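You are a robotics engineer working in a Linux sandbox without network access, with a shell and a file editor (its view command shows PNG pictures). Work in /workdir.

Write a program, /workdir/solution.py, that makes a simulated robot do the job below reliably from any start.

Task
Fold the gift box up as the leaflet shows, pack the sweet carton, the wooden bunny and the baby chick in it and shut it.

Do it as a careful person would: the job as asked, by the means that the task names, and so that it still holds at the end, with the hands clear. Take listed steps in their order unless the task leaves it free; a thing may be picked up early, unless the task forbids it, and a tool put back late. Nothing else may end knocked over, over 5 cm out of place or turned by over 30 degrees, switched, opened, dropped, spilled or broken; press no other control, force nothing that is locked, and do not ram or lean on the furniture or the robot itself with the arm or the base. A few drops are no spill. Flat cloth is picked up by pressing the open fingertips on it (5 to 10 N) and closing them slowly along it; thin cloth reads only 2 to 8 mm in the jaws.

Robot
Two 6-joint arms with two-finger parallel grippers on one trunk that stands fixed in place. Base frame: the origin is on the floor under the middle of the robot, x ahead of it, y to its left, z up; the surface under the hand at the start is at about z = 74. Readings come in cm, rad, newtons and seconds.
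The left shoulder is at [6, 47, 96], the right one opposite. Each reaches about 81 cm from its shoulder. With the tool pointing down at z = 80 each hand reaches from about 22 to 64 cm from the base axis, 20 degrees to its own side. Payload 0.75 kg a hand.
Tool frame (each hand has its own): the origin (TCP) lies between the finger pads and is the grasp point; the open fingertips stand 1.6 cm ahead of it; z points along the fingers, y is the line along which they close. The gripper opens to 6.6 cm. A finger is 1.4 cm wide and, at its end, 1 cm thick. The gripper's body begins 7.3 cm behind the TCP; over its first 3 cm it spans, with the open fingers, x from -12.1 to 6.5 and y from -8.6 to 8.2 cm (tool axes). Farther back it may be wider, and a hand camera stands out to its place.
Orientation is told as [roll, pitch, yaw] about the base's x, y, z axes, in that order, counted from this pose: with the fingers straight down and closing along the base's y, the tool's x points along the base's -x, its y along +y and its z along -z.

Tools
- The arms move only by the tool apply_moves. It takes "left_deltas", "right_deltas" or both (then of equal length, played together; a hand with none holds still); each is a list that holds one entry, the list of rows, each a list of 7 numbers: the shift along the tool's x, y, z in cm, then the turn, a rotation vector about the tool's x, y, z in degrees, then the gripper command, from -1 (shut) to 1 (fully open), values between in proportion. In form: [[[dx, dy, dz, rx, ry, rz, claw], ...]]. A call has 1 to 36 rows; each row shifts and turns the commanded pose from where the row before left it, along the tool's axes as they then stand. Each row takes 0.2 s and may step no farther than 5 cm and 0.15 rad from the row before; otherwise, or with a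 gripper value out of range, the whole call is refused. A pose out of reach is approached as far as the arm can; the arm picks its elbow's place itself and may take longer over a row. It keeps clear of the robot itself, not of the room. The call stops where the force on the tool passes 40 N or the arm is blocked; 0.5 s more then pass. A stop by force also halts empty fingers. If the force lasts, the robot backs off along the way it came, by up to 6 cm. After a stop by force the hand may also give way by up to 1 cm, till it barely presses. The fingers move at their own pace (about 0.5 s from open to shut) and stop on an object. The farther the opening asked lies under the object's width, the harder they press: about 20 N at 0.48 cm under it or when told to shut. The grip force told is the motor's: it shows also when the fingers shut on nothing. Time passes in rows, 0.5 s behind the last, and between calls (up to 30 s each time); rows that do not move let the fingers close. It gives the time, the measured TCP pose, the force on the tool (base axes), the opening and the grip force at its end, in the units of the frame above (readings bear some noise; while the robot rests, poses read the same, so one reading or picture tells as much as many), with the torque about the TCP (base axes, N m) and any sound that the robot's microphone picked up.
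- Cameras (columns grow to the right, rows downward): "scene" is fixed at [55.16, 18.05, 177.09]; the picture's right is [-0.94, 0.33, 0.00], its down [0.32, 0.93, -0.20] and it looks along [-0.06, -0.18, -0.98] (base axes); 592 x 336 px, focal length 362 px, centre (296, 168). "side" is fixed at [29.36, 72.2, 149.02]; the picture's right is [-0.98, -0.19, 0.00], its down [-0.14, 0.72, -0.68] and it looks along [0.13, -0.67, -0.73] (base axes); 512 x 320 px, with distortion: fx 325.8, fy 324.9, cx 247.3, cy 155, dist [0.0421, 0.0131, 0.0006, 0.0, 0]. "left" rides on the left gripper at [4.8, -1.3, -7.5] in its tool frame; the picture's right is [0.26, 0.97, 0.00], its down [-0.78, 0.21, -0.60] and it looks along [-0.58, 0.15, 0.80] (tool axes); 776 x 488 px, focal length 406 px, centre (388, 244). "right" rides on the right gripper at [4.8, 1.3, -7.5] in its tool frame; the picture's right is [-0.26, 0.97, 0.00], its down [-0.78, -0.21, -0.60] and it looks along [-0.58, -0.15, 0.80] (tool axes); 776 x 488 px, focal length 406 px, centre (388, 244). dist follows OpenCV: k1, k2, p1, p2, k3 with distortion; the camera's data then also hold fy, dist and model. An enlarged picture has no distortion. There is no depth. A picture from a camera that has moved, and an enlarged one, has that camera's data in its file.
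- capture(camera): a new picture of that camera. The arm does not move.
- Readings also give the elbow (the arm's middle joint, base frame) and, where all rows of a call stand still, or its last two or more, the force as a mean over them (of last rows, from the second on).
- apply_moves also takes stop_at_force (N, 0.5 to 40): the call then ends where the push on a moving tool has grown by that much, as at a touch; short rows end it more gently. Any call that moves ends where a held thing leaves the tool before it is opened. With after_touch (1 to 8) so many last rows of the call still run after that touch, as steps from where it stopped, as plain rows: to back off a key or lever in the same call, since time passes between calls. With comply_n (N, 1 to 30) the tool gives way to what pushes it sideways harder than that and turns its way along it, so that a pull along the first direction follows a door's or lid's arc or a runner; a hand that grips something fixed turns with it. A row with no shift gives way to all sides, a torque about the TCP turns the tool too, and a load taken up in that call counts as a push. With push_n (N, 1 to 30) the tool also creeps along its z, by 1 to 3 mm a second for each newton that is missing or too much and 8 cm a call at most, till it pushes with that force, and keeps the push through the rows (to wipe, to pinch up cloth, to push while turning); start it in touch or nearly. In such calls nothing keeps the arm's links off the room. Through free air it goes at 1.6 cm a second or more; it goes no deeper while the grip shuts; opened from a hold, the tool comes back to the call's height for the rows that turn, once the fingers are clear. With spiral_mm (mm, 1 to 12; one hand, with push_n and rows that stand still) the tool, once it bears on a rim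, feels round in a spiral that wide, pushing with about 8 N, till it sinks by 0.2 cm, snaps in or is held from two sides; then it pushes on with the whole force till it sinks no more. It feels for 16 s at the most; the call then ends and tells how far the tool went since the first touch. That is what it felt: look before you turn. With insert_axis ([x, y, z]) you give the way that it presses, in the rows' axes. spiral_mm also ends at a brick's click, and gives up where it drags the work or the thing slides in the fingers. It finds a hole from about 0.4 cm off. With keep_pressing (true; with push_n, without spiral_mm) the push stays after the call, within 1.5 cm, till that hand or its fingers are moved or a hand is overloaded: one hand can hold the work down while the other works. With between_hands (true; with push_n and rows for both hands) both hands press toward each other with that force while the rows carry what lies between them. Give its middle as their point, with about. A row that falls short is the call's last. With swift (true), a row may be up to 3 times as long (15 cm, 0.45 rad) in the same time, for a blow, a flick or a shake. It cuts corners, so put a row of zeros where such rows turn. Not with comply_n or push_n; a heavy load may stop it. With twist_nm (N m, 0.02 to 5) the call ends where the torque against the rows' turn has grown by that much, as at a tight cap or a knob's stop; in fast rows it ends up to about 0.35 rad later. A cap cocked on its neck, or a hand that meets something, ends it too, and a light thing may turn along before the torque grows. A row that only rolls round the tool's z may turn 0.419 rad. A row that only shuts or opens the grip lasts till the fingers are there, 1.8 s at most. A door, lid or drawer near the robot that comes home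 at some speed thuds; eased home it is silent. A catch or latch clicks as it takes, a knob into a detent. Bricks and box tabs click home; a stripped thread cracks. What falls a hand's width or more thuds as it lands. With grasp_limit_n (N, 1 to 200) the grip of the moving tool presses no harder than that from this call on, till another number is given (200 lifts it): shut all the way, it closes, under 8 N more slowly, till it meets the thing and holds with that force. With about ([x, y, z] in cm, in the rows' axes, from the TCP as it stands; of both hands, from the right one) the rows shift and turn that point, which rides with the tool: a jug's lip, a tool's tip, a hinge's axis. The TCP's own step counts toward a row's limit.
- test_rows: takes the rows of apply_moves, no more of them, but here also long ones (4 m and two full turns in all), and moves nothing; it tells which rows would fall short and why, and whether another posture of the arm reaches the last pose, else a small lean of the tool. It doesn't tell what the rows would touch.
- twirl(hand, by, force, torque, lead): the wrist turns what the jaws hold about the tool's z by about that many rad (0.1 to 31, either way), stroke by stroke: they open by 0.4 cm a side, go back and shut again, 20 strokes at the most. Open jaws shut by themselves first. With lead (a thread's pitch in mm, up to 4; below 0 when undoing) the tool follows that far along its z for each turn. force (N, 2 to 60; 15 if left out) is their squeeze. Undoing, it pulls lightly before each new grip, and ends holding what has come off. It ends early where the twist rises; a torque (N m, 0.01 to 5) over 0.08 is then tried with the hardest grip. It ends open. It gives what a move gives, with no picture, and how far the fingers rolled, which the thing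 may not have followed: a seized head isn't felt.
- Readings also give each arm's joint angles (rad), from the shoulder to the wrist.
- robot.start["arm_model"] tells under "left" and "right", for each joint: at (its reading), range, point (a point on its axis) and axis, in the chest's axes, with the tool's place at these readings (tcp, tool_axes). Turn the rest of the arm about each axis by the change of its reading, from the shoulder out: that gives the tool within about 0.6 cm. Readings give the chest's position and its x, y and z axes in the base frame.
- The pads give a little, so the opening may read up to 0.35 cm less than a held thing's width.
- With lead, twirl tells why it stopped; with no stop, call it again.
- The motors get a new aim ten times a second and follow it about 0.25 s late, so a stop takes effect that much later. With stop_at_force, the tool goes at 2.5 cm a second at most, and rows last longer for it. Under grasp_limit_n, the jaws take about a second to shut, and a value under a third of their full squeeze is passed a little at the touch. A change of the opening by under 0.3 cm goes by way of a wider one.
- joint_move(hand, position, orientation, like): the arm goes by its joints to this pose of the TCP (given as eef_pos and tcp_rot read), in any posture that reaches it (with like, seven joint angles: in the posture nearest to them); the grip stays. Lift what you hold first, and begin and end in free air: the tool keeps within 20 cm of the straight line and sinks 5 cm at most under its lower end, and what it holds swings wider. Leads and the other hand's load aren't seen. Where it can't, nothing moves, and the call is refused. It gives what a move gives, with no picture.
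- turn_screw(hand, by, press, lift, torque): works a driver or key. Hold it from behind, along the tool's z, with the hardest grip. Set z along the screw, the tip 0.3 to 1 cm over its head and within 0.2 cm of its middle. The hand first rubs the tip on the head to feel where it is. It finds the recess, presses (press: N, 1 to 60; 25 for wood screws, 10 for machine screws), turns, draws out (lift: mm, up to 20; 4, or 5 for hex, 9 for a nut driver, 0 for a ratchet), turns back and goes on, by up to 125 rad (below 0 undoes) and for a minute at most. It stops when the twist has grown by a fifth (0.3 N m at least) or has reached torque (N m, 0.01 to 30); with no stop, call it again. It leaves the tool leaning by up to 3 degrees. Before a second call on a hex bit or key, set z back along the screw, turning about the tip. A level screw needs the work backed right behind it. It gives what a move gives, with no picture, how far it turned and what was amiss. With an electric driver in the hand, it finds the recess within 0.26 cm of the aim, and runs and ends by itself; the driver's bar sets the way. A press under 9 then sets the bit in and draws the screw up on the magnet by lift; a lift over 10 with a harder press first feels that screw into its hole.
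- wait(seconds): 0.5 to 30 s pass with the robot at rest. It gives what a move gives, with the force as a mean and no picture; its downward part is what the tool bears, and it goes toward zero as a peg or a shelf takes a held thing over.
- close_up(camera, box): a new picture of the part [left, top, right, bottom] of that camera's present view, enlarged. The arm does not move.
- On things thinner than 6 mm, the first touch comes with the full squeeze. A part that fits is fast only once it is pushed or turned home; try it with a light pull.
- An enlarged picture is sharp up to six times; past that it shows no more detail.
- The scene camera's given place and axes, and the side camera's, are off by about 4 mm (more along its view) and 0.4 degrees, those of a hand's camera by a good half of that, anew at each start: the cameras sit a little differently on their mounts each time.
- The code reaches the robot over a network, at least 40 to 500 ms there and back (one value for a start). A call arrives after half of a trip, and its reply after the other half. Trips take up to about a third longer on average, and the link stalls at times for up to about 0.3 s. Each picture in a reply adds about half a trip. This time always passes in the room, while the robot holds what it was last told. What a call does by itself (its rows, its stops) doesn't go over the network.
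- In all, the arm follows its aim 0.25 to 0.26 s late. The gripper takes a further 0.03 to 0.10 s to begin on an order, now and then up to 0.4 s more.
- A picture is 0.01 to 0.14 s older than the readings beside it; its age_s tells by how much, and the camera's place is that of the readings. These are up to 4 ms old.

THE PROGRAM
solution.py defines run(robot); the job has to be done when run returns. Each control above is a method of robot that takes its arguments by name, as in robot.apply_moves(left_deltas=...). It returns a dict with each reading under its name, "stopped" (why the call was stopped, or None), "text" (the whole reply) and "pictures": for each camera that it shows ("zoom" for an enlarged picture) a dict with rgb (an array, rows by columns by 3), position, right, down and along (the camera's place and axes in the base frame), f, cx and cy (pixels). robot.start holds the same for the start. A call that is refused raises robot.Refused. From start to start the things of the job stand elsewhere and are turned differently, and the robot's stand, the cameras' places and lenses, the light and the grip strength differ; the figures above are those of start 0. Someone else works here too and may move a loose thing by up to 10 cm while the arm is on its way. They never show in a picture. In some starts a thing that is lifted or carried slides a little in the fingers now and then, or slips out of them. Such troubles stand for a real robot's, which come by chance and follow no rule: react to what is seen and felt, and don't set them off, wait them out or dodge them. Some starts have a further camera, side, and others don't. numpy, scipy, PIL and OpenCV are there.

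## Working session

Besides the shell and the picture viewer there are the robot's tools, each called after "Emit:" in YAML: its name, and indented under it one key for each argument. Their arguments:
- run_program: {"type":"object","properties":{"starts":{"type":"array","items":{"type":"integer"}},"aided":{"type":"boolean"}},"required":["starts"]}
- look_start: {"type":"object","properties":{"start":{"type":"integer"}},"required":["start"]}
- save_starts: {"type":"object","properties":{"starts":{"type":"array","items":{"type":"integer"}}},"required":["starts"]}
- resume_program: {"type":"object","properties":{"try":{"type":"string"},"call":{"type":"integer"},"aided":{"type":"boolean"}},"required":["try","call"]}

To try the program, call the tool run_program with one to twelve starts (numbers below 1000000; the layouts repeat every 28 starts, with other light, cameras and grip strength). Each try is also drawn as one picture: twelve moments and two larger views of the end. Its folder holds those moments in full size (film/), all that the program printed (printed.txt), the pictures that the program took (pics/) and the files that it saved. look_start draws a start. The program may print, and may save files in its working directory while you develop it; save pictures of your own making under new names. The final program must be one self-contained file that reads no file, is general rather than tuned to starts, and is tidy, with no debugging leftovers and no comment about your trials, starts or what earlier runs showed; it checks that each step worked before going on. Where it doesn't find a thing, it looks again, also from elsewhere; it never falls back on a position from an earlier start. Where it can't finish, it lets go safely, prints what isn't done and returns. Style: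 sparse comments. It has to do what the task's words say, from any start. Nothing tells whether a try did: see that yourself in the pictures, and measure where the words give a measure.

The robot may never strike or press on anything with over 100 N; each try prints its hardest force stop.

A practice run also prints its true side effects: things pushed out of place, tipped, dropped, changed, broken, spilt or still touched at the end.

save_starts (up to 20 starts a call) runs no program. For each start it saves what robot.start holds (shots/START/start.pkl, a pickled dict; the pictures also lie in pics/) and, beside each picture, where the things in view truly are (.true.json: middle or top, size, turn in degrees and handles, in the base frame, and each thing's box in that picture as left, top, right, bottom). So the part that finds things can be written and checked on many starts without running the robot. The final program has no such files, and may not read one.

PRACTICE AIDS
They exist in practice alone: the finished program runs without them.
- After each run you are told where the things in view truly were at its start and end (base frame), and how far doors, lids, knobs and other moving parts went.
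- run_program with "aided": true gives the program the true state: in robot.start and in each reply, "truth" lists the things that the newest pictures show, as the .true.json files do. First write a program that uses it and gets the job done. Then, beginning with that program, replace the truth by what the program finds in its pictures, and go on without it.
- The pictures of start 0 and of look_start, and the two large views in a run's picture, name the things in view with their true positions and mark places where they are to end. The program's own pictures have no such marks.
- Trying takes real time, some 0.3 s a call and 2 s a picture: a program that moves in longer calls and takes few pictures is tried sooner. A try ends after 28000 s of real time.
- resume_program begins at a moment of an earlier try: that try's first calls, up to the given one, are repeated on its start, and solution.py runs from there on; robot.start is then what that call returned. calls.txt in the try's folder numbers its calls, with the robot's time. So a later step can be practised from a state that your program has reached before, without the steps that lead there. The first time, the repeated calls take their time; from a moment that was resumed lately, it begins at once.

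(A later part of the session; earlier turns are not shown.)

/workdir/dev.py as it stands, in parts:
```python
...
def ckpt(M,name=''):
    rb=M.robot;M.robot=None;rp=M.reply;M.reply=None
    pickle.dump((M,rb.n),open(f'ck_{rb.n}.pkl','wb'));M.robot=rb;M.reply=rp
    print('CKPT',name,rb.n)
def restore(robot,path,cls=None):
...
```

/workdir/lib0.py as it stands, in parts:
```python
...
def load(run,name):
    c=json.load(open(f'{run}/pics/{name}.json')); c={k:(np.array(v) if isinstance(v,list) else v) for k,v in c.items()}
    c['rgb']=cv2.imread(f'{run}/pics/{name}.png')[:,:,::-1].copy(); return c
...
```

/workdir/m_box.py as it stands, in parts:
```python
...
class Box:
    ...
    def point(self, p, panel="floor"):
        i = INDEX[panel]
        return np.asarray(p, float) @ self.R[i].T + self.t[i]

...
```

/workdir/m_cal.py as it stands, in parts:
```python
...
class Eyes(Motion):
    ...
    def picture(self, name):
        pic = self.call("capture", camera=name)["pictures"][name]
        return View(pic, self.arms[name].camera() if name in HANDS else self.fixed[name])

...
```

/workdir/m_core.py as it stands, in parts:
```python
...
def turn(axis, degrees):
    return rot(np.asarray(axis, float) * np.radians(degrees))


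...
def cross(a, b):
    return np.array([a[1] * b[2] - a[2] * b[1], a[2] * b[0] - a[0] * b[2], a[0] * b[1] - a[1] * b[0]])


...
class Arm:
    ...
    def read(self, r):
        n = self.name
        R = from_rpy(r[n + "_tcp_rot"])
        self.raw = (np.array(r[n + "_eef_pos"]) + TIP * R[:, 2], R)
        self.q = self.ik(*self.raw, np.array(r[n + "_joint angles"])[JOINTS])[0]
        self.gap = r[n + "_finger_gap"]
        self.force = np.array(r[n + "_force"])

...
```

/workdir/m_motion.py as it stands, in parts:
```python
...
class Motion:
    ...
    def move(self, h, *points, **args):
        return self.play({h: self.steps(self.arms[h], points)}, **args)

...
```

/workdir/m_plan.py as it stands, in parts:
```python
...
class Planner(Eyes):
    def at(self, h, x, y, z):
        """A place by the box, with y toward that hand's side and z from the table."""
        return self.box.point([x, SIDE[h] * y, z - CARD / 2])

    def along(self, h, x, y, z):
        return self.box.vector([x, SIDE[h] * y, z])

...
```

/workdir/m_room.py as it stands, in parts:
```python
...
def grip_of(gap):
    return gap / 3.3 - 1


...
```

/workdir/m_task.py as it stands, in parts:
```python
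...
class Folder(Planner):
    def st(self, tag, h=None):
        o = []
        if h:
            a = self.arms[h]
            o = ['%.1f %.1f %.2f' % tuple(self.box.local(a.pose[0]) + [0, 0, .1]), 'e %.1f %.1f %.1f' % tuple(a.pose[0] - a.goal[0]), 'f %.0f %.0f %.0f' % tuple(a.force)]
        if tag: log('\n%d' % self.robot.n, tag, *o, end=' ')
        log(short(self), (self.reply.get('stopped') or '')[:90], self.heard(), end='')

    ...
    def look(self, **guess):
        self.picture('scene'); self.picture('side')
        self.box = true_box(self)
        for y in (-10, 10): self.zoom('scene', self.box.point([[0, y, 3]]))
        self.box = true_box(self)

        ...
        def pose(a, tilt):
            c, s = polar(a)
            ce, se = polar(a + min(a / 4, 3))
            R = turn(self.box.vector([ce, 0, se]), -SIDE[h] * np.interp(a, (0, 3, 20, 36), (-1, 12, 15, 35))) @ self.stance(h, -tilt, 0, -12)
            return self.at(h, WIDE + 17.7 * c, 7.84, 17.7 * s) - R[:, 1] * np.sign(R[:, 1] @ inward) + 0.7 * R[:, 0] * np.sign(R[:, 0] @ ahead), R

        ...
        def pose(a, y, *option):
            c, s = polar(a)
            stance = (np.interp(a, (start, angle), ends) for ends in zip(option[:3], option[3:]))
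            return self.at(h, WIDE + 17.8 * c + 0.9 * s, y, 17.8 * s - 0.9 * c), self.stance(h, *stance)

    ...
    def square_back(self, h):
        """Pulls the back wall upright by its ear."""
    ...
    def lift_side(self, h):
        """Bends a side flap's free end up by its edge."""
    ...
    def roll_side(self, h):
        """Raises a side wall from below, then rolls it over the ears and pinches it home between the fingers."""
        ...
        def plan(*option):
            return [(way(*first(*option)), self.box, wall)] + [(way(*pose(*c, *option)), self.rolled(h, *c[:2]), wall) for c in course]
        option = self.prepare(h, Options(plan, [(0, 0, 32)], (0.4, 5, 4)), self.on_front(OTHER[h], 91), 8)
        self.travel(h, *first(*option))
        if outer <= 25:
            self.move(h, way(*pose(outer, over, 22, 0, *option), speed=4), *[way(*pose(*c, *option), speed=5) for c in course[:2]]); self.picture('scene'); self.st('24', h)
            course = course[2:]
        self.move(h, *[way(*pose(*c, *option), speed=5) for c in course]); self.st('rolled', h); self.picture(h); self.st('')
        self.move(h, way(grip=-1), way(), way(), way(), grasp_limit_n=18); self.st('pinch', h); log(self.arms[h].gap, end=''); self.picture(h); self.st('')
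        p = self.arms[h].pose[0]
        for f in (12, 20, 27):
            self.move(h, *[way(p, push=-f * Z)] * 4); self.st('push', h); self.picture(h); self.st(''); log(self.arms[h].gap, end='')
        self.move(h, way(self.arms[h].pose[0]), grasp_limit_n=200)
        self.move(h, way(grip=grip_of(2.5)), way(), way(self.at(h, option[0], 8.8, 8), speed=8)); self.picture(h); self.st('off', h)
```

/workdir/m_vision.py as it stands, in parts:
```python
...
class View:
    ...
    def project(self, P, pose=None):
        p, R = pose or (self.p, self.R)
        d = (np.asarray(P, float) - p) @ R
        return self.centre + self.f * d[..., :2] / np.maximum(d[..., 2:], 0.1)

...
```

View /workdir/start0/pics/000_scene.png

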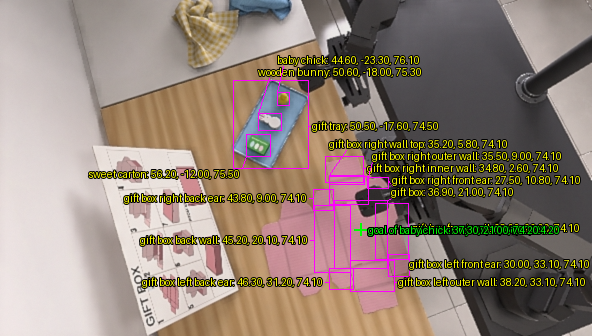

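```bash
cd /workdir && ./lg 260; ls runs/048_start5 runs/048_start5/pics; cat sheet.py; cat lg; ls v pics
```

```text
/workdir/runs/048_start5

186 start LFE86 LBE82 box(41.7 8.9 74.1 -6 t0)     chose right [ 38.5 180.    2.8  36.1 -90. ] room 0.9 score -0.1

188 hold -5.3 2.6 3.75 e -0.0 -0.2 0.1 f -2 1 10 Fr91 Ba72 Li5 RFE93 RBE94 box(41.4 8.8 74.1 -7 t0)  
190 pinched 3.0 -9.1 3.96 e 0.1 -0.3 -0.1 f -5 -8 1 RBE91  
192 square 2.0 -9.1 3.12 e 0.2 -0.3 -0.0 f 0 -1 8 Ba90  
193 off -1.3 -9.4 6.11 e -0.0 -0.5 -1.0 f 3 5 -2 Ba85  
197 look      chose right [0. 0.] room 2.3 score 0.0

202 down 0.5 -23.9 0.17 e 0.0 -0.1 0.1 f -2 -3 8   
203 met 0.5 -22.7 0.18 e 0.0 -0.2 0.0 f -2 -8 5   
204 caught 0.5 -22.7 0.18 e 0.0 -0.2 0.0 f -3 -9 6   
206 62 0.1 -19.6 4.02 e -0.4 -0.4 -0.9 f -2 -3 -0 RO7 RT17 RI28  
208 off 0.4 -24.5 2.12 e -0.1 0.1 -0.4 f 3 3 -2 RO0 RT6 RI13  
212 look      chose right [ 0.8  0.9 34.9] room 0.8 score -0.4

215 24 1.0 -17.1 5.16 e 0.1 -0.5 -0.7 f -1 -1 -2 RO20 RT18 RI29 box(41.9 9.3 74.1 -5 t0)  
216 rolled 0.7 -8.5 2.74 e -0.1 0.1 -0.1 f -2 -5 2 RFE90 RO89 RT75 RI97    
218 pinch 0.7 -8.7 2.75 e -0.1 -0.0 -0.1 f -3 -7 4 RT71 RI109  0.6  
220 push 0.7 -8.7 2.73 e -0.0 0.0 -0.0 f 3 3 14     0.6
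222 push 0.6 -8.7 2.70 e -0.1 0.0 -0.1 f 6 3 22     0.61
224 push 0.5 -8.7 2.53 e -0.2 -0.0 -0.2 f 7 7 25 RT74 RI106    0.59
228 off 0.3 -9.1 6.67 e -0.5 -0.2 -1.3 f -0 0 -2   
232 look   
241 end      chose left [ -0.1   0.    2.2  34.6 -90. ] room 1.5 score -0.0

243 hold -4.9 -2.5 3.46 e 0.4 -0.3 -0.2 f -1 -1 10 Ba83 RBE88 RO80 RT39 RI78 box(42.4 9.1 74.1 -7 t0)  
248 down 0.4 23.8 0.22 e 0.0 0.0 0.1 f -2 0 14   
249 met 0.4 22.2 0.24 e -0.0 -0.3 0.0 f -3 5 7   
250 caught 0.4 22.2 0.24 e 0.0 0.0 0.0 f -4 7 6   
252 62 0.4 19.4 4.83 e -0.0 0.5 -0.1 f -0 2 1 LT18 LI38  
254 off 0.2 24.5 2.30 e -0.2 -0.1 -0.2 f -0 -1 1 LT6 LI19  
258 look      chose left [-2.1 -1.5 20.5] room 0.3 score -2.8

261 24 -2.1 16.9 5.79 e 0.1 0.2 -0.1 f 4 -0 -3 LO24 LT14 LI32 RT40 RI76  
262 rolled -1.6 8.3 3.49 e 0.5 -0.4 0.7 f -2 3 5 LFE90 LBE90 LO90 LT30 LI134    
264 pinch -1.6 8.7 3.26 e 0.5 -0.0 0.4 f -1 1 4 LT52 LI127  0.57  
266 push -1.6 8.7 3.24 e -0.0 0.0 -0.0 f 1 -1 6     0.57
268 push -1.6 8.7 3.23 e -0.1 0.0 -0.0 f 1 -0 14 LT54 LI125    0.58
270 push -1.6 8.7 3.21 e -0.1 0.0 -0.1 f 2 -3 18     0.58
274 off -1.9 8.9 8.08 e 0.2 0.1 0.1 f -0 -0 -2 LFE88 LBE83 LO52 LT30 LI74  
278 look   
287 end Fr83 LFE86 LO48 LI72 RO51 RI63 box(42.9 8.5 74.1 -5 t0)  
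13:19:55
runs/048_start5:
calls.pkl
calls.txt
ck_241.pkl
ck_287.pkl
film
film.png
log.txt
pics
printed.txt
solution.py

runs/048_start5/pics:
221_side.json
221_side.png
222_scene.json
222_scene.png
223_side.json
223_side.png
224_zoom.json
224_zoom.png
225_zoom.json
225_zoom.png
231_scene.json
231_scene.png
233_scene.json
233_scene.png
234_side.json
234_side.png
235_zoom.json
235_zoom.png
236_zoom.json
236_zoom.png
245_scene.json
245_scene.png
248_scene.json
248_scene.png
249_side.json
249_side.png
250_zoom.json
250_zoom.png
251_zoom.json
251_zoom.png
254_scene.json
254_scene.png
256_right.json
256_right.png
258_right.json
258_right.png
260_right.json
260_right.png
262_right.json
262_right.png
264_right.json
264_right.png
267_right.json
267_right.png
268_scene.json
268_scene.png
269_side.json
269_side.png
270_zoom.json
270_zoom.png
271_zoom.json
271_zoom.png
275_scene.json
275_scene.png
276_side.json
276_side.png
277_zoom.json
277_zoom.png
278_zoom.json
278_zoom.png
279_zoom.json
279_zoom.png
280_zoom.json
280_zoom.png
291_scene.json
291_scene.png
294_scene.json
294_scene.png
295_side.json
295_side.png
296_zoom.json
296_zoom.png
297_zoom.json
297_zoom.png
300_scene.json
300_scene.png
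302_left.json
302_left.png
304_left.json
304_left.png
306_left.json
306_left.png
308_left.json
308_left.png
310_left.json
310_left.png
313_left.json
313_left.png
314_scene.json
314_scene.png
315_side.json
315_side.png
316_zoom.json
316_zoom.png
317_zoom.json
317_zoom.png
321_scene.json
321_scene.png
322_side.json
322_side.png
323_zoom.json
323_zoom.png
324_zoom.json
324_zoom.png
325_zoom.json
325_zoom.png
326_zoom.json
326_zoom.png
import glob,cv2,numpy as np,sys
# sheet.py run pattern first [n] [cols] [w]
d=glob.glob(f'/workdir/runs/{sys.argv[1]}*')[0];pats=sys.argv[2].split(',');first=int(sys.argv[3])
n=int(sys.argv[4]) if len(sys.argv)>4 else 6;c=int(sys.argv[5]) if len(sys.argv)>5 else 3;w=int(sys.argv[6]) if len(sys.argv)>6 else 500
f=sorted(glob.glob(d+'/pics/*.png'),key=lambda x:int(x.split('/')[-1].split('_')[0]))
f=[x for x in f if any(p in x.split('/')[-1] for p in pats)]
sel=f[first:][:n];print([x.split('/')[-1][:-4] for x in sel],len(f))
im=[cv2.resize(cv2.imread(x),(w,w*5//8),interpolation=cv2.INTER_AREA) for x in sel]
while len(im)%c: im.append(im[-1]*0)
cv2.imwrite('/workdir/v/a.png',np.vstack([np.hstack(im[i:i+c]) for i in range(0,len(im),c)]))
#!/bin/bash
d=$(ls -d /workdir/runs/* | tail -1); n=$(basename $d | cut -c1-3)
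for r in /workdir/runs/${n}_*; do echo $r; cat $r/log.txt | cut -c1-${1:-220}; done; date +%T
pics:

v:
a.png
b.png
sc0.png
sc12.png
sc24.png
```

```bash
cd /workdir && cat m_vision.py m_cal.py
```

```text
from m_box import *

# ---------------------------------------------------------------- pictures


def sample(image, uv, outside=0.0):
    return map_coordinates(image, [uv[..., 1] - 0.5, uv[..., 0] - 0.5], order=1, cval=outside)


class View:
    def __init__(self, picture, pose=None):
        self.rgb = picture["rgb"]
        self.f, self.centre = picture["f"], np.array([picture["cx"], picture["cy"]])
        self.size = np.array(self.rgb.shape[1::-1])
        self.p, self.R = pose or told_pose(picture)
        smooth = cv2.GaussianBlur(self.rgb.astype(np.float32), (0, 0), 0.8)
        r, g, b = np.moveaxis(smooth, 2, 0)
        self.smooth = smooth
        self.magenta = r + b - 2 * g
        self.light = np.log(g + 8)
        lr, lb = np.log((r + 6) / (g + 6)), np.log((b + 6) / (g + 6))
        self.pink = ((lr + lb > 0.17) & (lr > 0.1) & (r > 45)).astype(np.float32)
        self.wood = ((lb < -0.13) & (lr + lb < 0.1) & (r > 50)).astype(np.float32)

    def project(self, P, pose=None):
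        p, R = pose or (self.p, self.R)
        d = (np.asarray(P, float) - p) @ R
        return self.centre + self.f * d[..., :2] / np.maximum(d[..., 2:], 0.1)

    def rays(self, uv):
        d = (np.asarray(uv, float) - self.centre) / self.f
        return np.concatenate([d, np.ones_like(d[..., :1])], -1) @ self.R.T

    def on_level(self, uv, z):
        d = self.rays(uv)
        return self.p + d * (z - self.p[2]) / d[..., 2:]


def told_pose(picture):
    axes = np.column_stack([picture["right"], picture["down"], picture["along"]])
    return np.array(picture["position"], float), Rotation.from_matrix(axes).as_matrix()


def shifted(pose, d):
    return pose[0] + d[:3], rot(d[3:]) @ pose[1]


def find_blank(view):
    """Matches the flat blank's shape to the pink on the table. Gives the box and the share of it that is seen."""
    cells = 2
    gx, gy = np.meshgrid(np.arange(-20, 100, 1 / cells), np.arange(-70, 80, 1 / cells), indexing="ij")
    uv = view.project(np.dstack([gx, gy, np.full(gx.shape, TABLE + CARD)]))
    pink, wood = sample(view.pink, uv), sample(view.wood, uv)
    tx, ty = np.meshgrid(*[np.arange(-30 * cells, 30 * cells + 1) / cells] * 2, indexing="ij")
    best = (-np.inf,)
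    for yaw in range(-180, 180, 3):
        c, s = np.cos(np.radians(yaw)), np.sin(np.radians(yaw))
        shape = (label_at(c * tx + s * ty, c * ty - s * tx) >= 0).astype(np.float32)
        score = cv2.matchTemplate(pink - wood, shape, cv2.TM_CCORR) / shape.sum()
        i, j = np.unravel_index(score.argmax(), score.shape)
        if score[i, j] > best[0]:
            best = (score[i, j], gx[i, j] + 30, gy[i, j] + 30, yaw)
    return flat_box(*best[1:]), best[0]


def seen_edges(view, box):
    """The box's edge points in sight: index, side of the card, pixel, outward normal, what lies beyond."""
    k = np.arange(len(EDGE_AT))
    R = box.R[EDGE_PANEL]
    P = box.edges(k, np.zeros(len(k)))
    along, out = np.einsum("nij,nj->ni", R, EDGE_ALONG), np.einsum("nij,nj->ni", R, EDGE_OUT)
    u = view.project(P)
    t = view.project(P + 0.01 * along) - u
    n = unit(np.c_[t[:, 1], -t[:, 0]] + 1e-12)
    n *= np.where(((view.project(P + 0.01 * out) - u) * n).sum(1) < 0, -1, 1)[:, None]
    lift = CARD / 2 * np.sign(((view.project(P + 0.01 * R[:, :, 2]) - u) * n).sum(1))
    lift = np.where(LIFT, lift, CARD / 2 * np.sign(((view.p - P) * R[:, :, 2]).sum(1)))
    depth = (P - view.p) @ view.R[:, 2]
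    reach = (0.3 * view.f / np.maximum(depth, 1))[:, None]
    first = box.cast(view.p, view.rays(u - 0.3 * reach * n))[1]
    inside = box.cast(view.p, view.rays(u - reach * n))[0]
    beyond = box.cast(view.p, view.rays(u + reach * n))[0]
    ok = (depth > 3) & (first > depth - 0.5) & (inside >= 0) & (u > 4).all(1) & (u < view.size - 4).all(1)
    ok &= np.linalg.norm(t, axis=1) > 0.3 * 0.01 * view.f / np.maximum(depth, 1)
    k, lift = k[ok], lift[ok]
    return k, lift, view.project(box.edges(k, lift)), n[ok], beyond[ok]


LIFT = True


def nearest_step(strength, t, reach):
    """Where along each line the strongest step lies, near ones preferred."""
    j = (strength * np.exp(-0.5 * (t / reach) ** 2)).argmax(1)
    w = np.where(np.abs(np.arange(len(t)) - j[:, None]) <= 2, np.maximum(strength, 0) ** 2, 0)
    return w @ t / (w.sum(1) + 1e-9), strength[np.arange(len(j)), j] > 0


def outline_points(view, u, n, reach, beyond):
    t = np.arange(-reach - 3, reach + 3.01, 0.5)
    line = u[:, None] + n[:, None] * t[:, None]
    pink, other, m = sample(view.pink, line), sample(beyond, line), sample(view.magenta, line)
    strength = np.where((pink[:, :-12] > 0.9) & (other[:, 12:] > 0.9), m[:, 4:-8] - m[:, 8:-4], 0)
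    d, ok = nearest_step(strength, t[6:-6], reach)
    return u + n * d[:, None], ok


def locate_camera(view, box, search):
    """Fits the camera's pose to the flat blank. Gives the pose and its covariance, or None."""
    told = (view.p, view.R)
    d = np.zeros(6)
    flat = np.flatnonzero(label_at(*(EDGE_AT + 0.9 * EDGE_OUT).T[:2]) < 0)
    if search:
        score = cv2.GaussianBlur(view.pink - view.wood, (0, 0), 4)
        inner, outer = (box.point(EDGE_AT[flat[::2]] + s * EDGE_OUT[flat[::2]]) for s in (-0.9, 0.9))
        shifts = np.stack(np.meshgrid(*[np.arange(-search, search + 1, 5)] * 2), -1).reshape(-1, 1, 2)
        best = -np.inf
        for roll in np.radians(np.arange(-10, 11, 2.5)):
            for ahead in (-2, 0, 2):
                trial = np.r_[ahead * view.R[:, 2], roll * view.R[:, 2]]
                pose = shifted(told, trial)
                s = (sample(score, view.project(inner, pose) + shifts) - sample(score, view.project(outer, pose) + shifts)).sum(1)
                if s.max() > best:
                    best, (du, dv) = s.max(), shifts[s.argmax(), 0] / view.f
                    d = trial + np.r_[0, 0, 0, dv * view.R[:, 0] - du * view.R[:, 1]]
    for reach in (20, 16, 12, 8, 5, 3, 3):
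        view.p, view.R = shifted(told, d)
        k, lift, u, n, _ = seen_edges(view, box)
        target, ok = outline_points(view, u, n, reach, view.wood)
        ok &= np.isin(k, flat)
        if ok.sum() < 40:
            return None
        P, target, n = box.edges(k[ok], lift[ok]), target[ok], n[ok]
        fit = least_squares(lambda d: np.r_[((view.project(P, shifted(told, d)) - target) * n).sum(1), 0.1 * d[:3]],
                            d, loss="cauchy", f_scale=max(0.5, reach / 6))
        d = fit.x
    if np.median(np.abs(fit.fun)) > 0.5 or np.percentile(np.abs(fit.fun), 85) > 1.2:
        return None
    view.p, view.R = shifted(told, d)
    view.quality = (int(ok.sum()), np.median(np.abs(fit.fun)).round(3))
    return (view.p, view.R), 0.4 ** 2 * np.linalg.inv(fit.jac.T @ fit.jac)
from m_vision import *
from m_motion import *

# ---------------------------------------------------------------- calibration



def pose_error(a, b):
    return np.r_[a[0] - b[0], cv2.Rodrigues(a[1] @ b[1].T)[0].ravel()]


def adjust(arms, fixed, sightings):
    """Fits the joints' offsets, the cameras' mounts and the blank's places to camera poses seen in the blank's frame.

    A sighting is (camera, joint readings, number of the blank's place, box as assumed, pose, covariance)."""
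    places = sorted({s[2] for s in sightings})
    first = [next(s[3] for s in sightings if s[2] == k).state[:3] for k in places]
    cameras = list(HANDS) + list(fixed)
    noise = np.diag([0.03] * 3 + [0.001] * 3) ** 2
    whiten = [np.linalg.inv(np.linalg.cholesky(s[5] + noise)) for s in sightings]
    spread = np.r_[np.tile([0.02, 0.02, 0.03, 0.06, 0.06, 0.06], 2), np.tile([0.15] * 3 + [0.004] * 3, 2),
                   np.tile([0.5] * 3 + [0.007] * 3, len(fixed)), np.tile([5, 5, 10], len(places))]

    def parts(x):
        x = x * spread
        n = 12 + 6 * len(cameras)
        return dict(zip(HANDS, x[:12].reshape(2, 6))), dict(zip(cameras, x[12:n].reshape(-1, 6))), x[n:].reshape(-1, 3) + first

    def residuals(x):
        offsets, mounts, blanks = parts(x)
        out = []
        for (name, q, k, box, seen, _), W in zip(sightings, whiten):
            if name in arms:
                p, R = arms[name].fk(q + offsets[name])
                mount = shifted(arms[name].told_mount, mounts[name])
                p, R = p + R @ mount[0], R @ mount[1]
            else:
                p, R = shifted(fixed[name], mounts[name])
            bx, by, yaw = blanks[places.index(k)]
            back = turn(Z, box.state[2] - yaw)
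            out.append(W @ pose_error((back @ (p - [bx, by, 0]) + [*box.state[:2], 0], back @ R), seen))
        return np.r_[np.concatenate(out), x]

    fit = least_squares(residuals, np.zeros(len(spread)))
    fit = least_squares(residuals, fit.x, loss="soft_l1", f_scale=2.0)
    offsets, mounts, blanks = parts(fit.x)
    for h, arm in arms.items():
        arm.offset = offsets[h]
        arm.mount = shifted(arm.told_mount, mounts[h])
    misses = np.linalg.norm(fit.fun[:6 * len(sightings)].reshape(-1, 6), axis=1)
    return {name: shifted(fixed[name], mounts[name]) for name in fixed}, flat_box(*blanks[-1]), misses, mounts


class Eyes(Motion):
    def __init__(self, robot):
        super().__init__(robot)
        self.told = {name: told_pose(pic) for name, pic in robot.start["pictures"].items() if name not in HANDS}
        self.lenses = {name: View(robot.start["pictures"][name]) for name in self.told}
        self.fixed = dict(self.told)
        self.sightings = []
        self.place = 0
        self.box = None

    def picture(self, name):
        pic = self.call("capture", camera=name)["pictures"][name]
        return View(pic, self.arms[name].camera() if name in HANDS else self.fixed[name])

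    def zoom(self, name, points, margin=6):
        """An enlarged picture of a fixed camera that holds these points, or None if they are out of its view."""
        lens = self.lenses[name]
        uv = lens.project(points, self.fixed[name])
        lo, hi = uv.min(0) - margin, uv.max(0) + margin
        span = lens.size * np.clip(((hi - lo) / lens.size).max(), 1 / 6, 1)
        if ((lo + hi) / 2 < 0).any() or ((lo + hi) / 2 > lens.size).any():
            return None
        lo = np.clip((lo + hi - span) / 2, 0, lens.size - span)
        pic = self.call("close_up", camera=name, box=[int(round(v)) for v in (*lo, *(lo + span))])["pictures"]["zoom"]
        return View(pic, self.fixed[name])

    def park_pose(self, h):
        return np.array([29, SIDE[h] * 50, 100.0]), turn(Z, -SIDE[h] * 20) @ DOWN

    def sight(self, name):
        view = self.picture(name) if name in HANDS else self.zoom(name, self.box.point(EDGE_AT))
        found = view and locate_camera(view, self.box, 100 if name in HANDS else 20)
        if found:
            self.sightings.append((name, self.arms[name].q.copy() if name in HANDS else None, self.place, self.box, *found))
        return bool(found)

    def viewpoint(self, h, yaw, lean, roll, distance):
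        """A pose from which the hand's camera looks at the blank's middle."""
        arm, s = self.arms[h], SIDE[h]
        R = turn(Z, -s * yaw) @ turn(Y, -lean) @ turn(X, -s * roll) @ DOWN
        aim = R @ arm.mount[1] @ unit([0, -0.15, 1])
        p = self.box.point([5, 0, 0]) - distance * aim - R @ arm.mount[0]
        return p + Z * max(0, TABLE + 12 - p[2]), R, 1.0

    def calibrate(self):
        for h in HANDS:
            arm = self.arms[h]
            for spec in ((45, -10, 0, 33), (10, -15, 25, 33), (45, 10, 15, 30), (85, 5, -10, 33), (110, -15, -25, 33), (60, -25, -25, 30), (30, -20, -15, 36), (0, 5, 30, 30)):
                p, R, g = self.viewpoint(h, *spec)
                if arm.ik(p, R, arm.q + arm.offset)[1] > 0.01 or np.linalg.norm(p - 19.5 * R[:, 2] - arm.points[1]) > 58:
                    print('skip', h, spec)
                    continue
                self.move(**{h: [(p, R, g)]})
                print(h, spec, p, self.sight(h), arm.pose[0] - arm.goal[0], (arm.q - arm.q_goal) * 1000, arm.lead * 1000)
            self.move(**{h: [self.park_pose(h)]})
        self.fixed, self.box, misses, mounts = adjust(self.arms, self.told, self.sightings)
        print(misses, self.box.state[:3], [np.degrees(a.offset) for a in self.arms.values()], {k: (v[:3], np.degrees(v[3:])) for k, v in mounts.items()})
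```

```bash
cd /workdir && ls shots/5 shots/5/pics; python - <<'E'
import json,glob
for f in glob.glob('shots/5/pics/*scene*.true.json'):
    for t in json.load(open(f)): print(t)
E
ls runs; ls runs/007_start5/pics
```

```text
shots/5:
pics
start.pkl

shots/5/pics:
000_left.json
000_left.png
000_left.true.json
000_right.json
000_right.png
000_right.true.json
000_scene.json
000_scene.png
000_scene.true.json
000_side.json
000_side.png
000_side.true.json
time_s
things
003_start10
004_start0
005_start0
006_start5
007_start3
007_start5
008_start5
009_start5
010_start5
011_start5
012_start5
013_start5
014_start5
015_start5
016_start5
017_start5
018_start5
019_start5
020_start5
021_start5
022_start5
023_start5
024_start5
025_start5
026_start5
027_start5
028_start5
029_start5
030_start5
031_start5
032_start5
033_start5
034_start5
035_start5
036_start5
037_start5
038_start5
039_start5
040_start5
041_start5
042_start5
043_start5
044_start5
045_start5
046_start5
047_start5
048_start5
000_left.json
000_left.png
000_right.json
000_right.png
000_scene.json
000_scene.png
000_side.json
000_side.png
002_scene.json
002_scene.png
003_zoom.json
003_zoom.png
004_zoom.json
004_zoom.png
006_left.json
006_left.png
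009_left.json
009_left.png
011_left.json
011_left.png
014_left.json
014_left.png
016_left.json
016_left.png
019_left.json
019_left.png
023_right.json
023_right.png
025_right.json
025_right.png
028_right.json
028_right.png
030_right.json
030_right.png
033_right.json
033_right.png
```

```bash
cd /workdir && python - <<'E'
import json,glob
d=json.load(open('shots/5/pics/000_scene.true.json'))
for t in d['things']: print(t)
E
python sheet.py 007_start5 left 1 4 2 776
```

```text
{'name': 'gift box', 'centre': [34.9, 8.1, 74.1], 'size': [18.1, 10.7, 0.2], 'yaw': -87.0, 'tilt': 0, 'foot_top_z': [74.0, 74.2], 'box': [298, 178, 361, 244]}
{'name': 'sweet carton', 'centre': [54.2, -16.2, 75.5], 'size': [6.0, 4.0, 2.2], 'yaw': -12.0, 'tilt': 0, 'foot_top_z': [74.4, 76.6], 'box': [221, 152, 245, 171]}
{'name': 'gift box inside', 'top': [35.3, 8.1, 74.2], 'size': [14.2, 8.1], 'yaw': -87.0}
{'name': 'wooden bunny', 'centre': [52.9, -24.3, 75.3], 'size': [3.4, 6.9, 1.8], 'yaw': -102.0, 'tilt': 0, 'foot_top_z': [74.4, 76.2], 'box': [214, 129, 238, 143]}
{'name': 'baby chick', 'centre': [50.8, -32.0, 76.1], 'size': [3.4, 3.8, 3.5], 'yaw': -12.0, 'tilt': 0, 'foot_top_z': [74.4, 77.9], 'box': [216, 104, 228, 118]}
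{'name': 'gift box right inner wall', 'centre': [35.8, -10.4, 74.1], 'handles': [[35.9, -12.6, 74.1]], 'moves': 'turns', 'axis': [-1.0, -0.05, 0.0], 'pivot': [35.6, -7.4, 74.1], 'now': 0.0, 'shut_open': [90.0, 0.0], 'box': [279, 138, 318, 169]}
{'name': 'gift box right wall top', 'centre': [35.6, -7.2, 74.1], 'moves': 'turns', 'axis': [-1.0, -0.05, 0.0], 'pivot': [35.6, -7.0, 74.1], 'now': 0.0, 'shut_open': [90.0, 0.0], 'box': [288, 154, 318, 171]}
{'name': 'gift box right outer wall', 'centre': [35.5, -4.0, 74.1], 'moves': 'turns', 'axis': [-1.0, -0.05, 0.0], 'pivot': [35.3, -1.0, 74.1], 'now': -0.0, 'shut_open': [90.0, 0.0], 'box': [287, 154, 325, 189]}
{'name': 'gift tray', 'centre': [52.5, -24.0, 74.5], 'size': [13.0, 25.0, 1.0], 'yaw': -12.0, 'tilt': 0, 'foot_top_z': [74.0, 75.0], 'box': [199, 96, 258, 182]}
{'name': 'gift box right back ear', 'centre': [43.6, -2.7, 74.1], 'handles': [[43.3, -4.5, 74.1]], 'moves': 'turns', 'axis': [-1.0, -0.05, 0.0], 'pivot': [43.7, -0.3, 74.1], 'now': 0.0, 'shut_open': [90.0, 0.0], 'box': [277, 176, 297, 199]}
{'name': 'gift box right front ear', 'centre': [27.2, -3.5, 74.1], 'handles': [[27.7, -5.2, 74.1]], 'moves': 'turns', 'axis': [-1.0, -0.05, 0.0], 'pivot': [26.9, -1.1, 74.1], 'now': -0.0, 'shut_open': [90.0, 0.0], 'box': [323, 152, 346, 165]}
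{'name': 'gift box front wall', 'centre': [26.6, 7.7, 74.1], 'moves': 'turns', 'axis': [-0.05, 1.0, 0.0], 'pivot': [29.5, 7.8, 74.1], 'now': 0.0, 'shut_open': [90.0, 0.0], 'box': [338, 174, 378, 225]}
{'name': 'gift box right lid wing', 'centre': [52.1, -1.6, 74.1], 'handles': [[53.2, -3.7, 74.1]], 'moves': 'turns', 'axis': [-1.0, -0.05, 0.0], 'pivot': [51.8, 0.6, 74.1], 'now': 0.0, 'shut_open': [90.0, 0.0], 'box': [248, 193, 280, 218]}
{'name': 'gift box left front ear', 'centre': [26.2, 18.9, 74.1], 'handles': [[26.5, 20.7, 74.1]], 'moves': 'turns', 'axis': [1.0, 0.05, 0.0], 'pivot': [26.1, 16.5, 74.1], 'now': -0.0, 'shut_open': [90.0, 0.0], 'box': [361, 215, 382, 239]}
{'name': 'gift box left outer wall', 'centre': [34.3, 20.2, 74.1], 'moves': 'turns', 'axis': [1.0, 0.05, 0.0], 'pivot': [34.5, 17.2, 74.1], 'now': -0.0, 'shut_open': [90.0, 0.0], 'box': [329, 226, 372, 263]}
{'name': 'gift box back wall', 'centre': [43.2, 8.5, 74.1], 'moves': 'turns', 'axis': [0.05, -1.0, 0.0], 'pivot': [40.2, 8.3, 74.1], 'now': -0.0, 'shut_open': [90.0, 0.0], 'box': [280, 190, 328, 253]}
['006_left', '009_left', '011_left', '014_left'] 7
```

View /workdir/v/a.png

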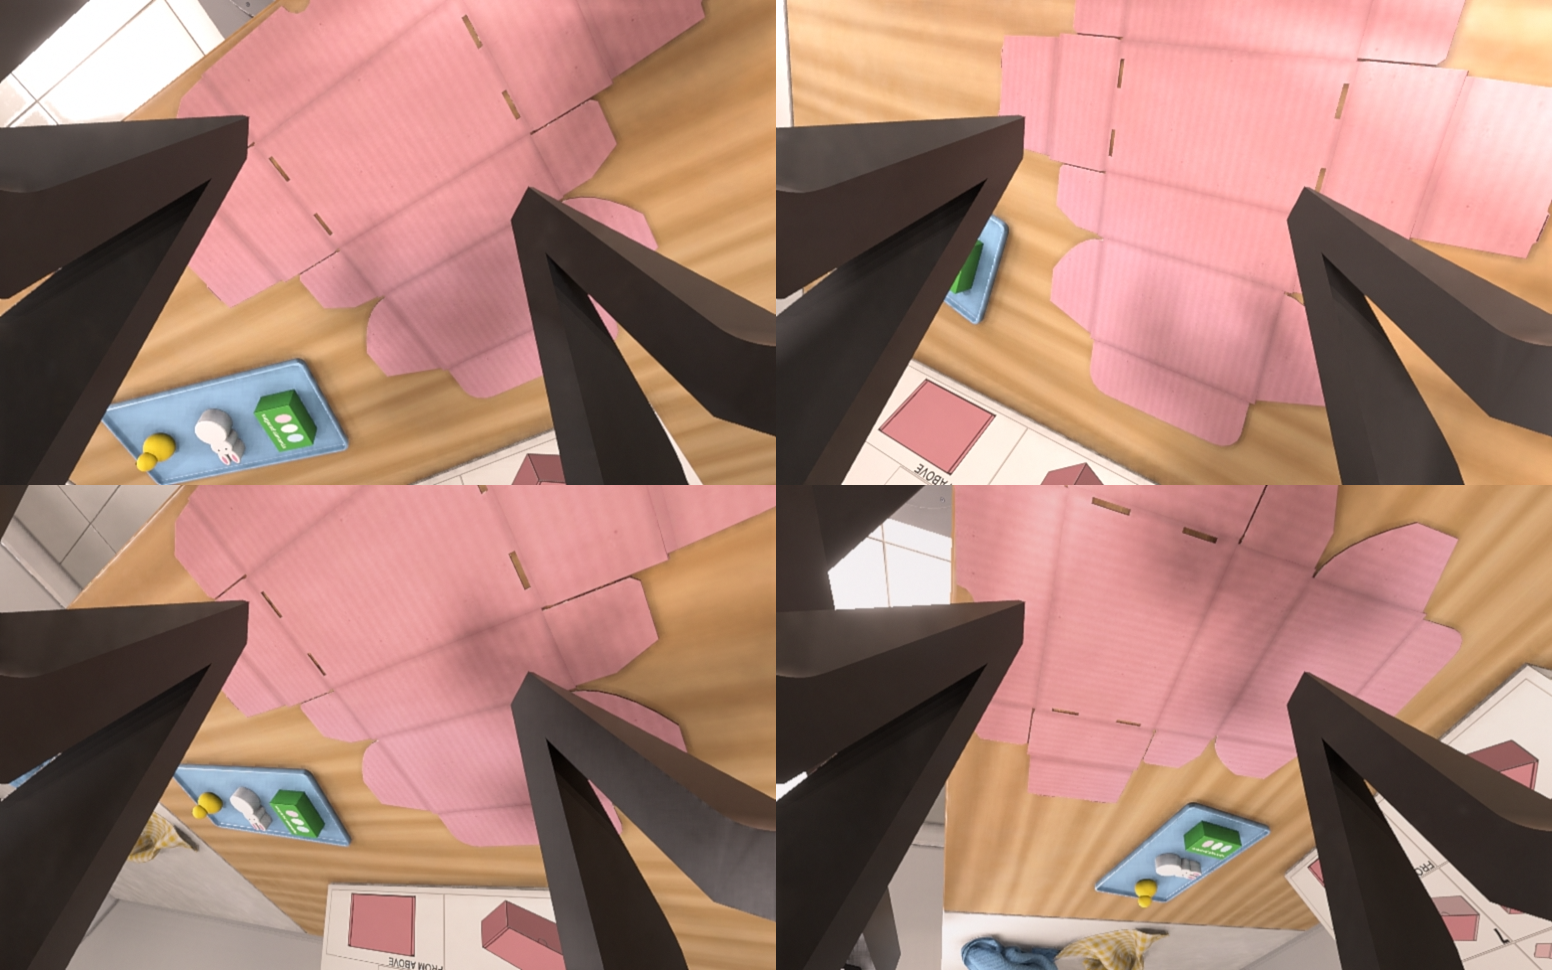

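```bash
cd /workdir && cat lib0.py; cat runs/007_start5/pics/014_left.json; python - <<'E'
from m_task import *
import json,pickle
M,n=pickle.load(open('runs/007_start5/ck_28.pkl','rb'))
print(M.box.state[:3],len(M.sightings))
outs=[]
for name,s in zip(['006_left','009_left','011_left','014_left'],[s for s in M.sightings if s[0]=='left']):
    j=json.load(open(f'runs/007_start5/pics/{name}.json'))
    rgb=cv2.imread(f'runs/007_start5/pics/{name}.png')[...,::-1]
    pic=dict(rgb=rgb,f=j.get('f') or j.get('focal_px') or 406,cx=388,cy=244)
    for k in ('f','cx','cy'):
        if k in j: pic[k]=j[k]
    v=View(pic,s[4]); box=s[3]
    gx,gy=np.meshgrid(np.arange(-6,6,.02),np.arange(7,11,.02))
    row=[]
    for sg in (1,-1):
        uv=v.project(box.point(np.dstack([gx,sg*gy,0*gx+.1]))).astype(np.float32)-.5
        im=cv2.remap(rgb,uv[...,0],uv[...,1],cv2.INTER_CUBIC)[...,::-1].copy()
        for y in (8,8.5,9): cv2.line(im,(0,int((y-7)/.02)),(60,int((y-7)/.02)),(0,0,0)); cv2.line(im,(260,int((y-7)/.02)),(340,int((y-7)/.02)),(0,0,0))
        row.append(im)
    outs.append(np.hstack(row))
cv2.imwrite('v/a.png',np.vstack(outs))
E
```

```text
import numpy as np, json
from scipy.spatial.transform import Rotation as Rot
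R0=np.diag([-1.,1,-1])
def rot_of(rpy): return Rot.from_euler('xyz',rpy).as_matrix()@R0
import cv2, pickle, glob
def load(run,name):
    c=json.load(open(f'{run}/pics/{name}.json')); c={k:(np.array(v) if isinstance(v,list) else v) for k,v in c.items()}
    c['rgb']=cv2.imread(f'{run}/pics/{name}.png')[:,:,::-1].copy(); return c
def proj(c,P):
    d=np.asarray(P,float)-c['position']; z=d@c['along']
    x=d@c['right']/z; y=d@c['down']/z
    if 'dist' in c:
        k=c['dist']; r2=x*x+y*y; s=1+k[0]*r2+k[1]*r2**2+k[4]*r2**3
        x,y=x*s+2*k[2]*x*y+k[3]*(r2+2*x*x),y*s+k[2]*(r2+2*y*y)+2*k[3]*x*y
    return np.stack([c['cx']+c['f']*x,c['cy']+c.get('fy',c['f'])*y],-1)
def rect(c,o,yaw,xr,yr,ppc,z=74.2):
    xs=np.arange(xr[1],xr[0],-1/ppc); ys=np.arange(yr[1],yr[0],-1/ppc)
    X,Y=np.meshgrid(xs,ys,indexing='ij'); cs,sn=np.cos(yaw),np.sin(yaw)
    P=np.stack([o[0]+cs*X-sn*Y,o[1]+sn*X+cs*Y,X*0+z],-1)
    uv=(proj(c,P)-.5).astype(np.float32)
    return cv2.remap(c['rgb'],uv[...,0],uv[...,1],cv2.INTER_CUBIC)
def truth(s):
    T={}
    for f in glob.glob(f'shots/{s}/pics/*.true.json'):
        for t in json.load(open(f))['things']: T[t['name']]=t
    return T
def save(n,im): cv2.imwrite('v/'+n+'.png',im[:,:,::-1])
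def tile(a,n):
    a=list(a)
    while len(a)%n: a.append(a[0]*0)
    return np.vstack([np.hstack(a[i:i+n]) for i in range(0,len(a),n)])
{"position": [29.42, 24.15, 100.77], "right": [0.9251, 0.3515, 0.1436], "down": [0.1602, -0.7042, 0.6917], "along": [0.3442, -0.6169, -0.7077], "f": 406.1, "cx": 388.0, "cy": 244.0, "age_s": 0.119}[35.05  7.81  3.21] 13
```

View /workdir/v/a.png

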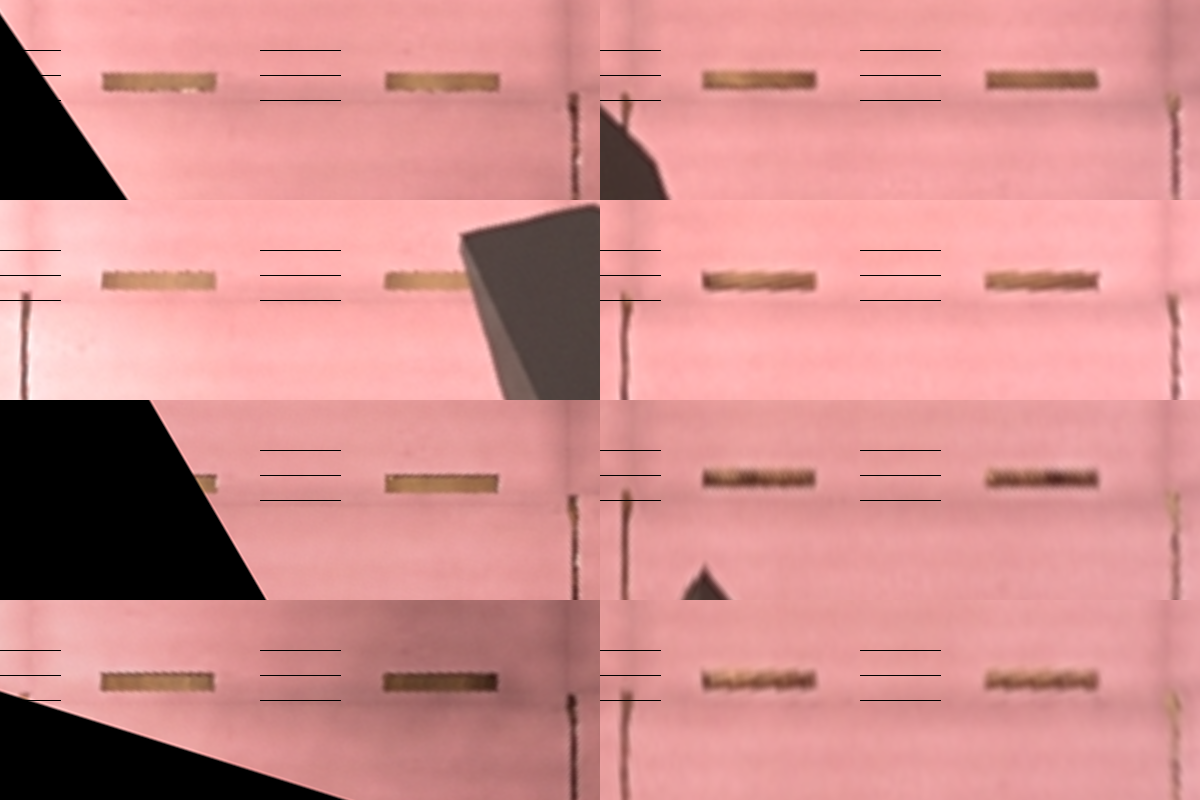

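```bash
cd /workdir && python - <<'E'
s=open('m_task.py').read()
i=s.index("        self.move(h, way(grip=-1), way(), way(), way(), grasp_limit_n=18)")
s=s[:i]+'''        self.seat(h, option)

    def seat(self, h, option):
        arm = self.arms[h]
        def see(tag): self.st(tag, h); self.picture(h); self.st(''); log(' g', arm.gap, self.reply.get(h + '_finger_force'), end='')
        self.move(h, way(grip=-1), way(), way(), way(), way(), way(), grasp_limit_n=4); see('light')
        p, R = arm.goal
        self.move(h, way(p - 0.5 * Z, push=-8 * Z, speed=2)); see('slide')
        self.move(h, way(p - 1.0 * Z, push=-12 * Z, speed=2)); see('slide')
        p = arm.pose[0]
        self.move(h, way(p, push=-8 * Z), way(push=-8 * Z), grasp_limit_n=12); see('firm')
        self.move(h, way(p, turn(cross(self.along(h, 0, -1, 0), Z), -8) @ R, push=-8 * Z), way(push=-8 * Z)); see('rock')
        self.move(h, way(p, R, push=-8 * Z), way(push=-8 * Z), grasp_limit_n=200); see('hard')
        self.move(h, way(grip=grip_of(2.5)), way(), way()); see('open')
        self.move(h, way(self.at(h, option[0], 8.8, 8), speed=8)); see('off')
'''
open('m_task.py','w').write(s)
E
cat > solution.py <<'E'
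import sys; sys.path.insert(0,'/workdir')
from m_task import *
@wrap
def run(robot,H):
    M=H['M']=restore(robot,'038_start5/ck_182.pkl',Folder)
    M.look();M.st('start')
    M.square_back('right');M.look(back=85);M.st('look')
    for h in HANDS[1:]:
        for i in range(3):
            M.lift_side(h);M.look(**{h+'_inner':28});M.st('look')
            if M.box[h+' top']+M.box[h+' inner']>18: break
        ckpt(M)
        M.roll_side(h);M.look();M.st('look')
E
```

```text
(no output)
```

Emit:
resume_program:
  try: "038_start5"
  call: 182
  aided: true

```text
start 5: the program ran to its end; ended at 509 s after 55 calls; force stops 0; side effects: gift box front is still touched; gift box right roll is still touched; picture: runs/049_start5/film.png
truly, at the start (base frame, cm): gift box middle [34.9, 8.1, 74.1], turned -87.0 degrees; sweet carton middle [54.2, -16.2, 75.5], turned -12.0 degrees; gift box inside top [35.3, 8.1, 74.2], turned -87.0 degrees; wooden bunny middle [52.9, -24.3, 75.3], turned -102.0 degrees; baby chick middle [50.8, -32.0, 76.1], turned -12.0 degrees; gift box right inner wall middle [35.8, -10.4, 74.1], turned to 0.0 degrees (shut 90.0, open 0.0); gift box right wall top middle [35.6, -7.2, 74.1], turned to 0.0 degrees (shut 90.0, open 0.0); gift box right outer wall middle [35.5, -4.0, 74.1], turned to -0.0 degrees (shut 90.0, open 0.0); gift tray middle [52.5, -24.0, 74.5], turned -12.0 degrees; gift box right back ear middle [43.6, -2.7, 74.1], turned to 0.0 degrees (shut 90.0, open 0.0); gift box right front ear middle [27.2, -3.5, 74.1], turned to -0.0 degrees (shut 90.0, open 0.0); gift box front wall middle [26.6, 7.7, 74.1], turned to 0.0 degrees (shut 90.0, open 0.0); gift box right lid wing middle [52.1, -1.6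, 74.1], turned to 0.0 degrees (shut 90.0, open 0.0); gift box left front ear middle [26.2, 18.9, 74.1], turned to -0.0 degrees (shut 90.0, open 0.0); gift box left outer wall middle [34.3, 20.2, 74.1], turned to -0.0 degrees (shut 90.0, open 0.0); gift box back wall middle [43.2, 8.5, 74.1], turned to -0.0 degrees (shut 90.0, open 0.0)
truly, at the end (base frame, cm): gift box middle [41.8, 9.1, 74.1], turned -97.0 degrees; sweet carton middle [54.2, -16.2, 75.5], turned -12.0 degrees; gift box inside top [42.2, 9.0, 74.2], turned -97.0 degrees; wooden bunny middle [52.9, -24.3, 75.3], turned -102.0 degrees; baby chick middle [50.8, -32.0, 76.1], turned -12.0 degrees; gift box right wall top middle [40.6, -0.9, 80.2], turned to 30.0 degrees (shut 90.0, open 0.0); gift box right inner wall middle [41.0, 2.1, 80.2], turned to 75.6 degrees (shut 90.0, open 0.0); gift box front wall middle [36.5, 9.7, 77.1], turned to 90.5 degrees (shut 90.0, open 0.0); gift box right outer wall middle [40.7, -0.5, 77.1], turned to 80.0 degrees (shut 90.0, open 0.0); gift box right front ear middle [37.8, 0.6, 76.9], turned to 89.4 degrees (shut 90.0, open 0.0); gift box left front ear middle [39.9, 18.4, 76.9], turned to 85.8 degrees (shut 90.0, open 0.0); gift box right lid wing middle [46.5, -2.1, 85.4], turned to 0.1 degrees (shut 90.0, open 0.0); gift box left back ear middle [46.2, 17.8, 77.1], turned to 81.6 degrees (shut 90.0, open 0.0); gift box left outer wall middle [43.3, 21.1, 74.1], turned to 0.1 degrees (shut 90.0, open 0.0); gift box lid middle [47.8, 8.4, 85.3], turned to 4.5 degrees (shut 90.0, open 0.0); gift box back wall middle [47.4, 8.4, 77.1], turned to 84.5 degrees (shut 90.0, open 0.0)
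truly, parts that move: gift box right inner wall turns from 90 (shut) to 0 (open) degrees: 0 at the start, 0 to 132 on the way, 75.6 at the end; gift box right wall top turns from 90 (shut) to 0 (open) degrees: 0 at the start, -0.8 to 55.3 on the way, 30 at the end; gift box right outer wall turns from 90 (shut) to 0 (open) degrees: -0 at the start, -0 to 90.4 on the way, 80 at the end; gift box right back ear turns from 90 (shut) to 0 (open) degrees: 0 at the start, 0 to 93.7 on the way, 88.2 at the end; gift box right front ear turns from 90 (shut) to 0 (open) degrees: -0 at the start, -0 to 92.8 on the way, 89.4 at the end; gift box front wall turns from 90 (shut) to 0 (open) degrees: 0 at the start, 0 to 91.9 on the way, 90.5 at the end; gift box right lid wing turns from 90 (shut) to 0 (open) degrees: 0 at the start, 0 to 0.1 on the way, 0.1 at the end; gift box left front ear turns from 90 (shut) to 0 (open) degrees: -0 at the start, -0 to 85.9 on the way, 85.8 at the end
CKPT  212
CKPT end 237
```

```bash
cd /workdir && ./lg
```

```text
/workdir/runs/049_start5

186 start LFE86 LBE82 box(41.7 8.9 74.1 -6 t0)     chose right [ 38.5 180.    2.8  36.1 -90. ] room 0.9 score -0.1

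188 hold -5.3 2.6 3.74 e -0.1 -0.2 0.0 f -3 2 10 Fr91 Ba72 Li5 RFE93 RBE94 box(41.4 8.8 74.1 -7 t0)  
190 pinched 2.9 -9.0 3.86 e 0.1 -0.2 -0.2 f -4 -6 3 RBE91  
192 square 1.9 -9.0 3.02 e 0.2 -0.2 -0.1 f 1 1 8 Ba90  
193 off -1.4 -9.3 6.14 e -0.0 -0.4 -0.9 f 3 5 -2 Ba85  
197 look      chose right [0. 0.] room 2.3 score 0.0

202 down 0.6 -23.7 0.17 e 0.2 0.1 0.1 f -1 -1 7   
203 met 0.6 -22.7 0.17 e 0.1 -0.2 0.0 f -4 -8 4   
204 caught 0.6 -22.7 0.17 e 0.1 -0.2 0.0 f -3 -8 3   
206 62 0.2 -19.7 3.96 e -0.3 -0.5 -0.9 f -1 -3 -0 RO7 RT16 RI29  
208 off 0.5 -24.6 2.28 e 0.1 0.0 -0.3 f 2 2 -2 RO0 RT5 RI13  
212 look      chose right [ 0.9 -0.3 35.6] room 0.8 score -0.4

215 24 1.3 -17.1 5.22 e 0.3 -0.5 -0.7 f -1 -3 -2 RO20 RT18 RI30 box(41.9 9.4 74.1 -5 t0)  
216 rolled 1.0 -8.4 2.87 e 0.1 0.2 0.0 f -1 -3 4 RFE90 RO90 RT36 RI132    
218 light 0.9 -8.5 2.87 e -0.0 0.1 0.0 f -3 -5 5 RT44 RI129     g 0.97 None
220 slide 1.1 -8.6 2.23 e 0.2 0.0 -0.1 f 1 0 10 RT48     g 0.91 None
222 slide 1.3 -8.7 1.83 e 0.3 -0.1 0.0 f 2 0 15 RT55 RI125     g 0.61 None
224 firm 1.3 -8.7 1.78 e 0.0 0.0 -0.0 f -1 -3 13      g 0.6 None
226 rock 1.3 -9.0 1.78 e 0.0 -0.3 -0.0 f -6 -12 17      g 1.2 None
228 hard 1.3 -8.7 1.73 e 0.0 -0.0 -0.1 f 2 4 10      g 0.57 None
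230 open 1.6 -9.0 1.56 e 0.3 -0.3 -0.3 f -1 -2 1 RT48 box(41.9 9.1 74.1 -7 t0)     g 2.44 None
232 off 0.8 -8.9 6.95 e -0.1 -0.1 -1.1 f 1 2 -2 RBE88 RO80 RT30 RI76     g 2.44 None
237 look   
13:26:22
```

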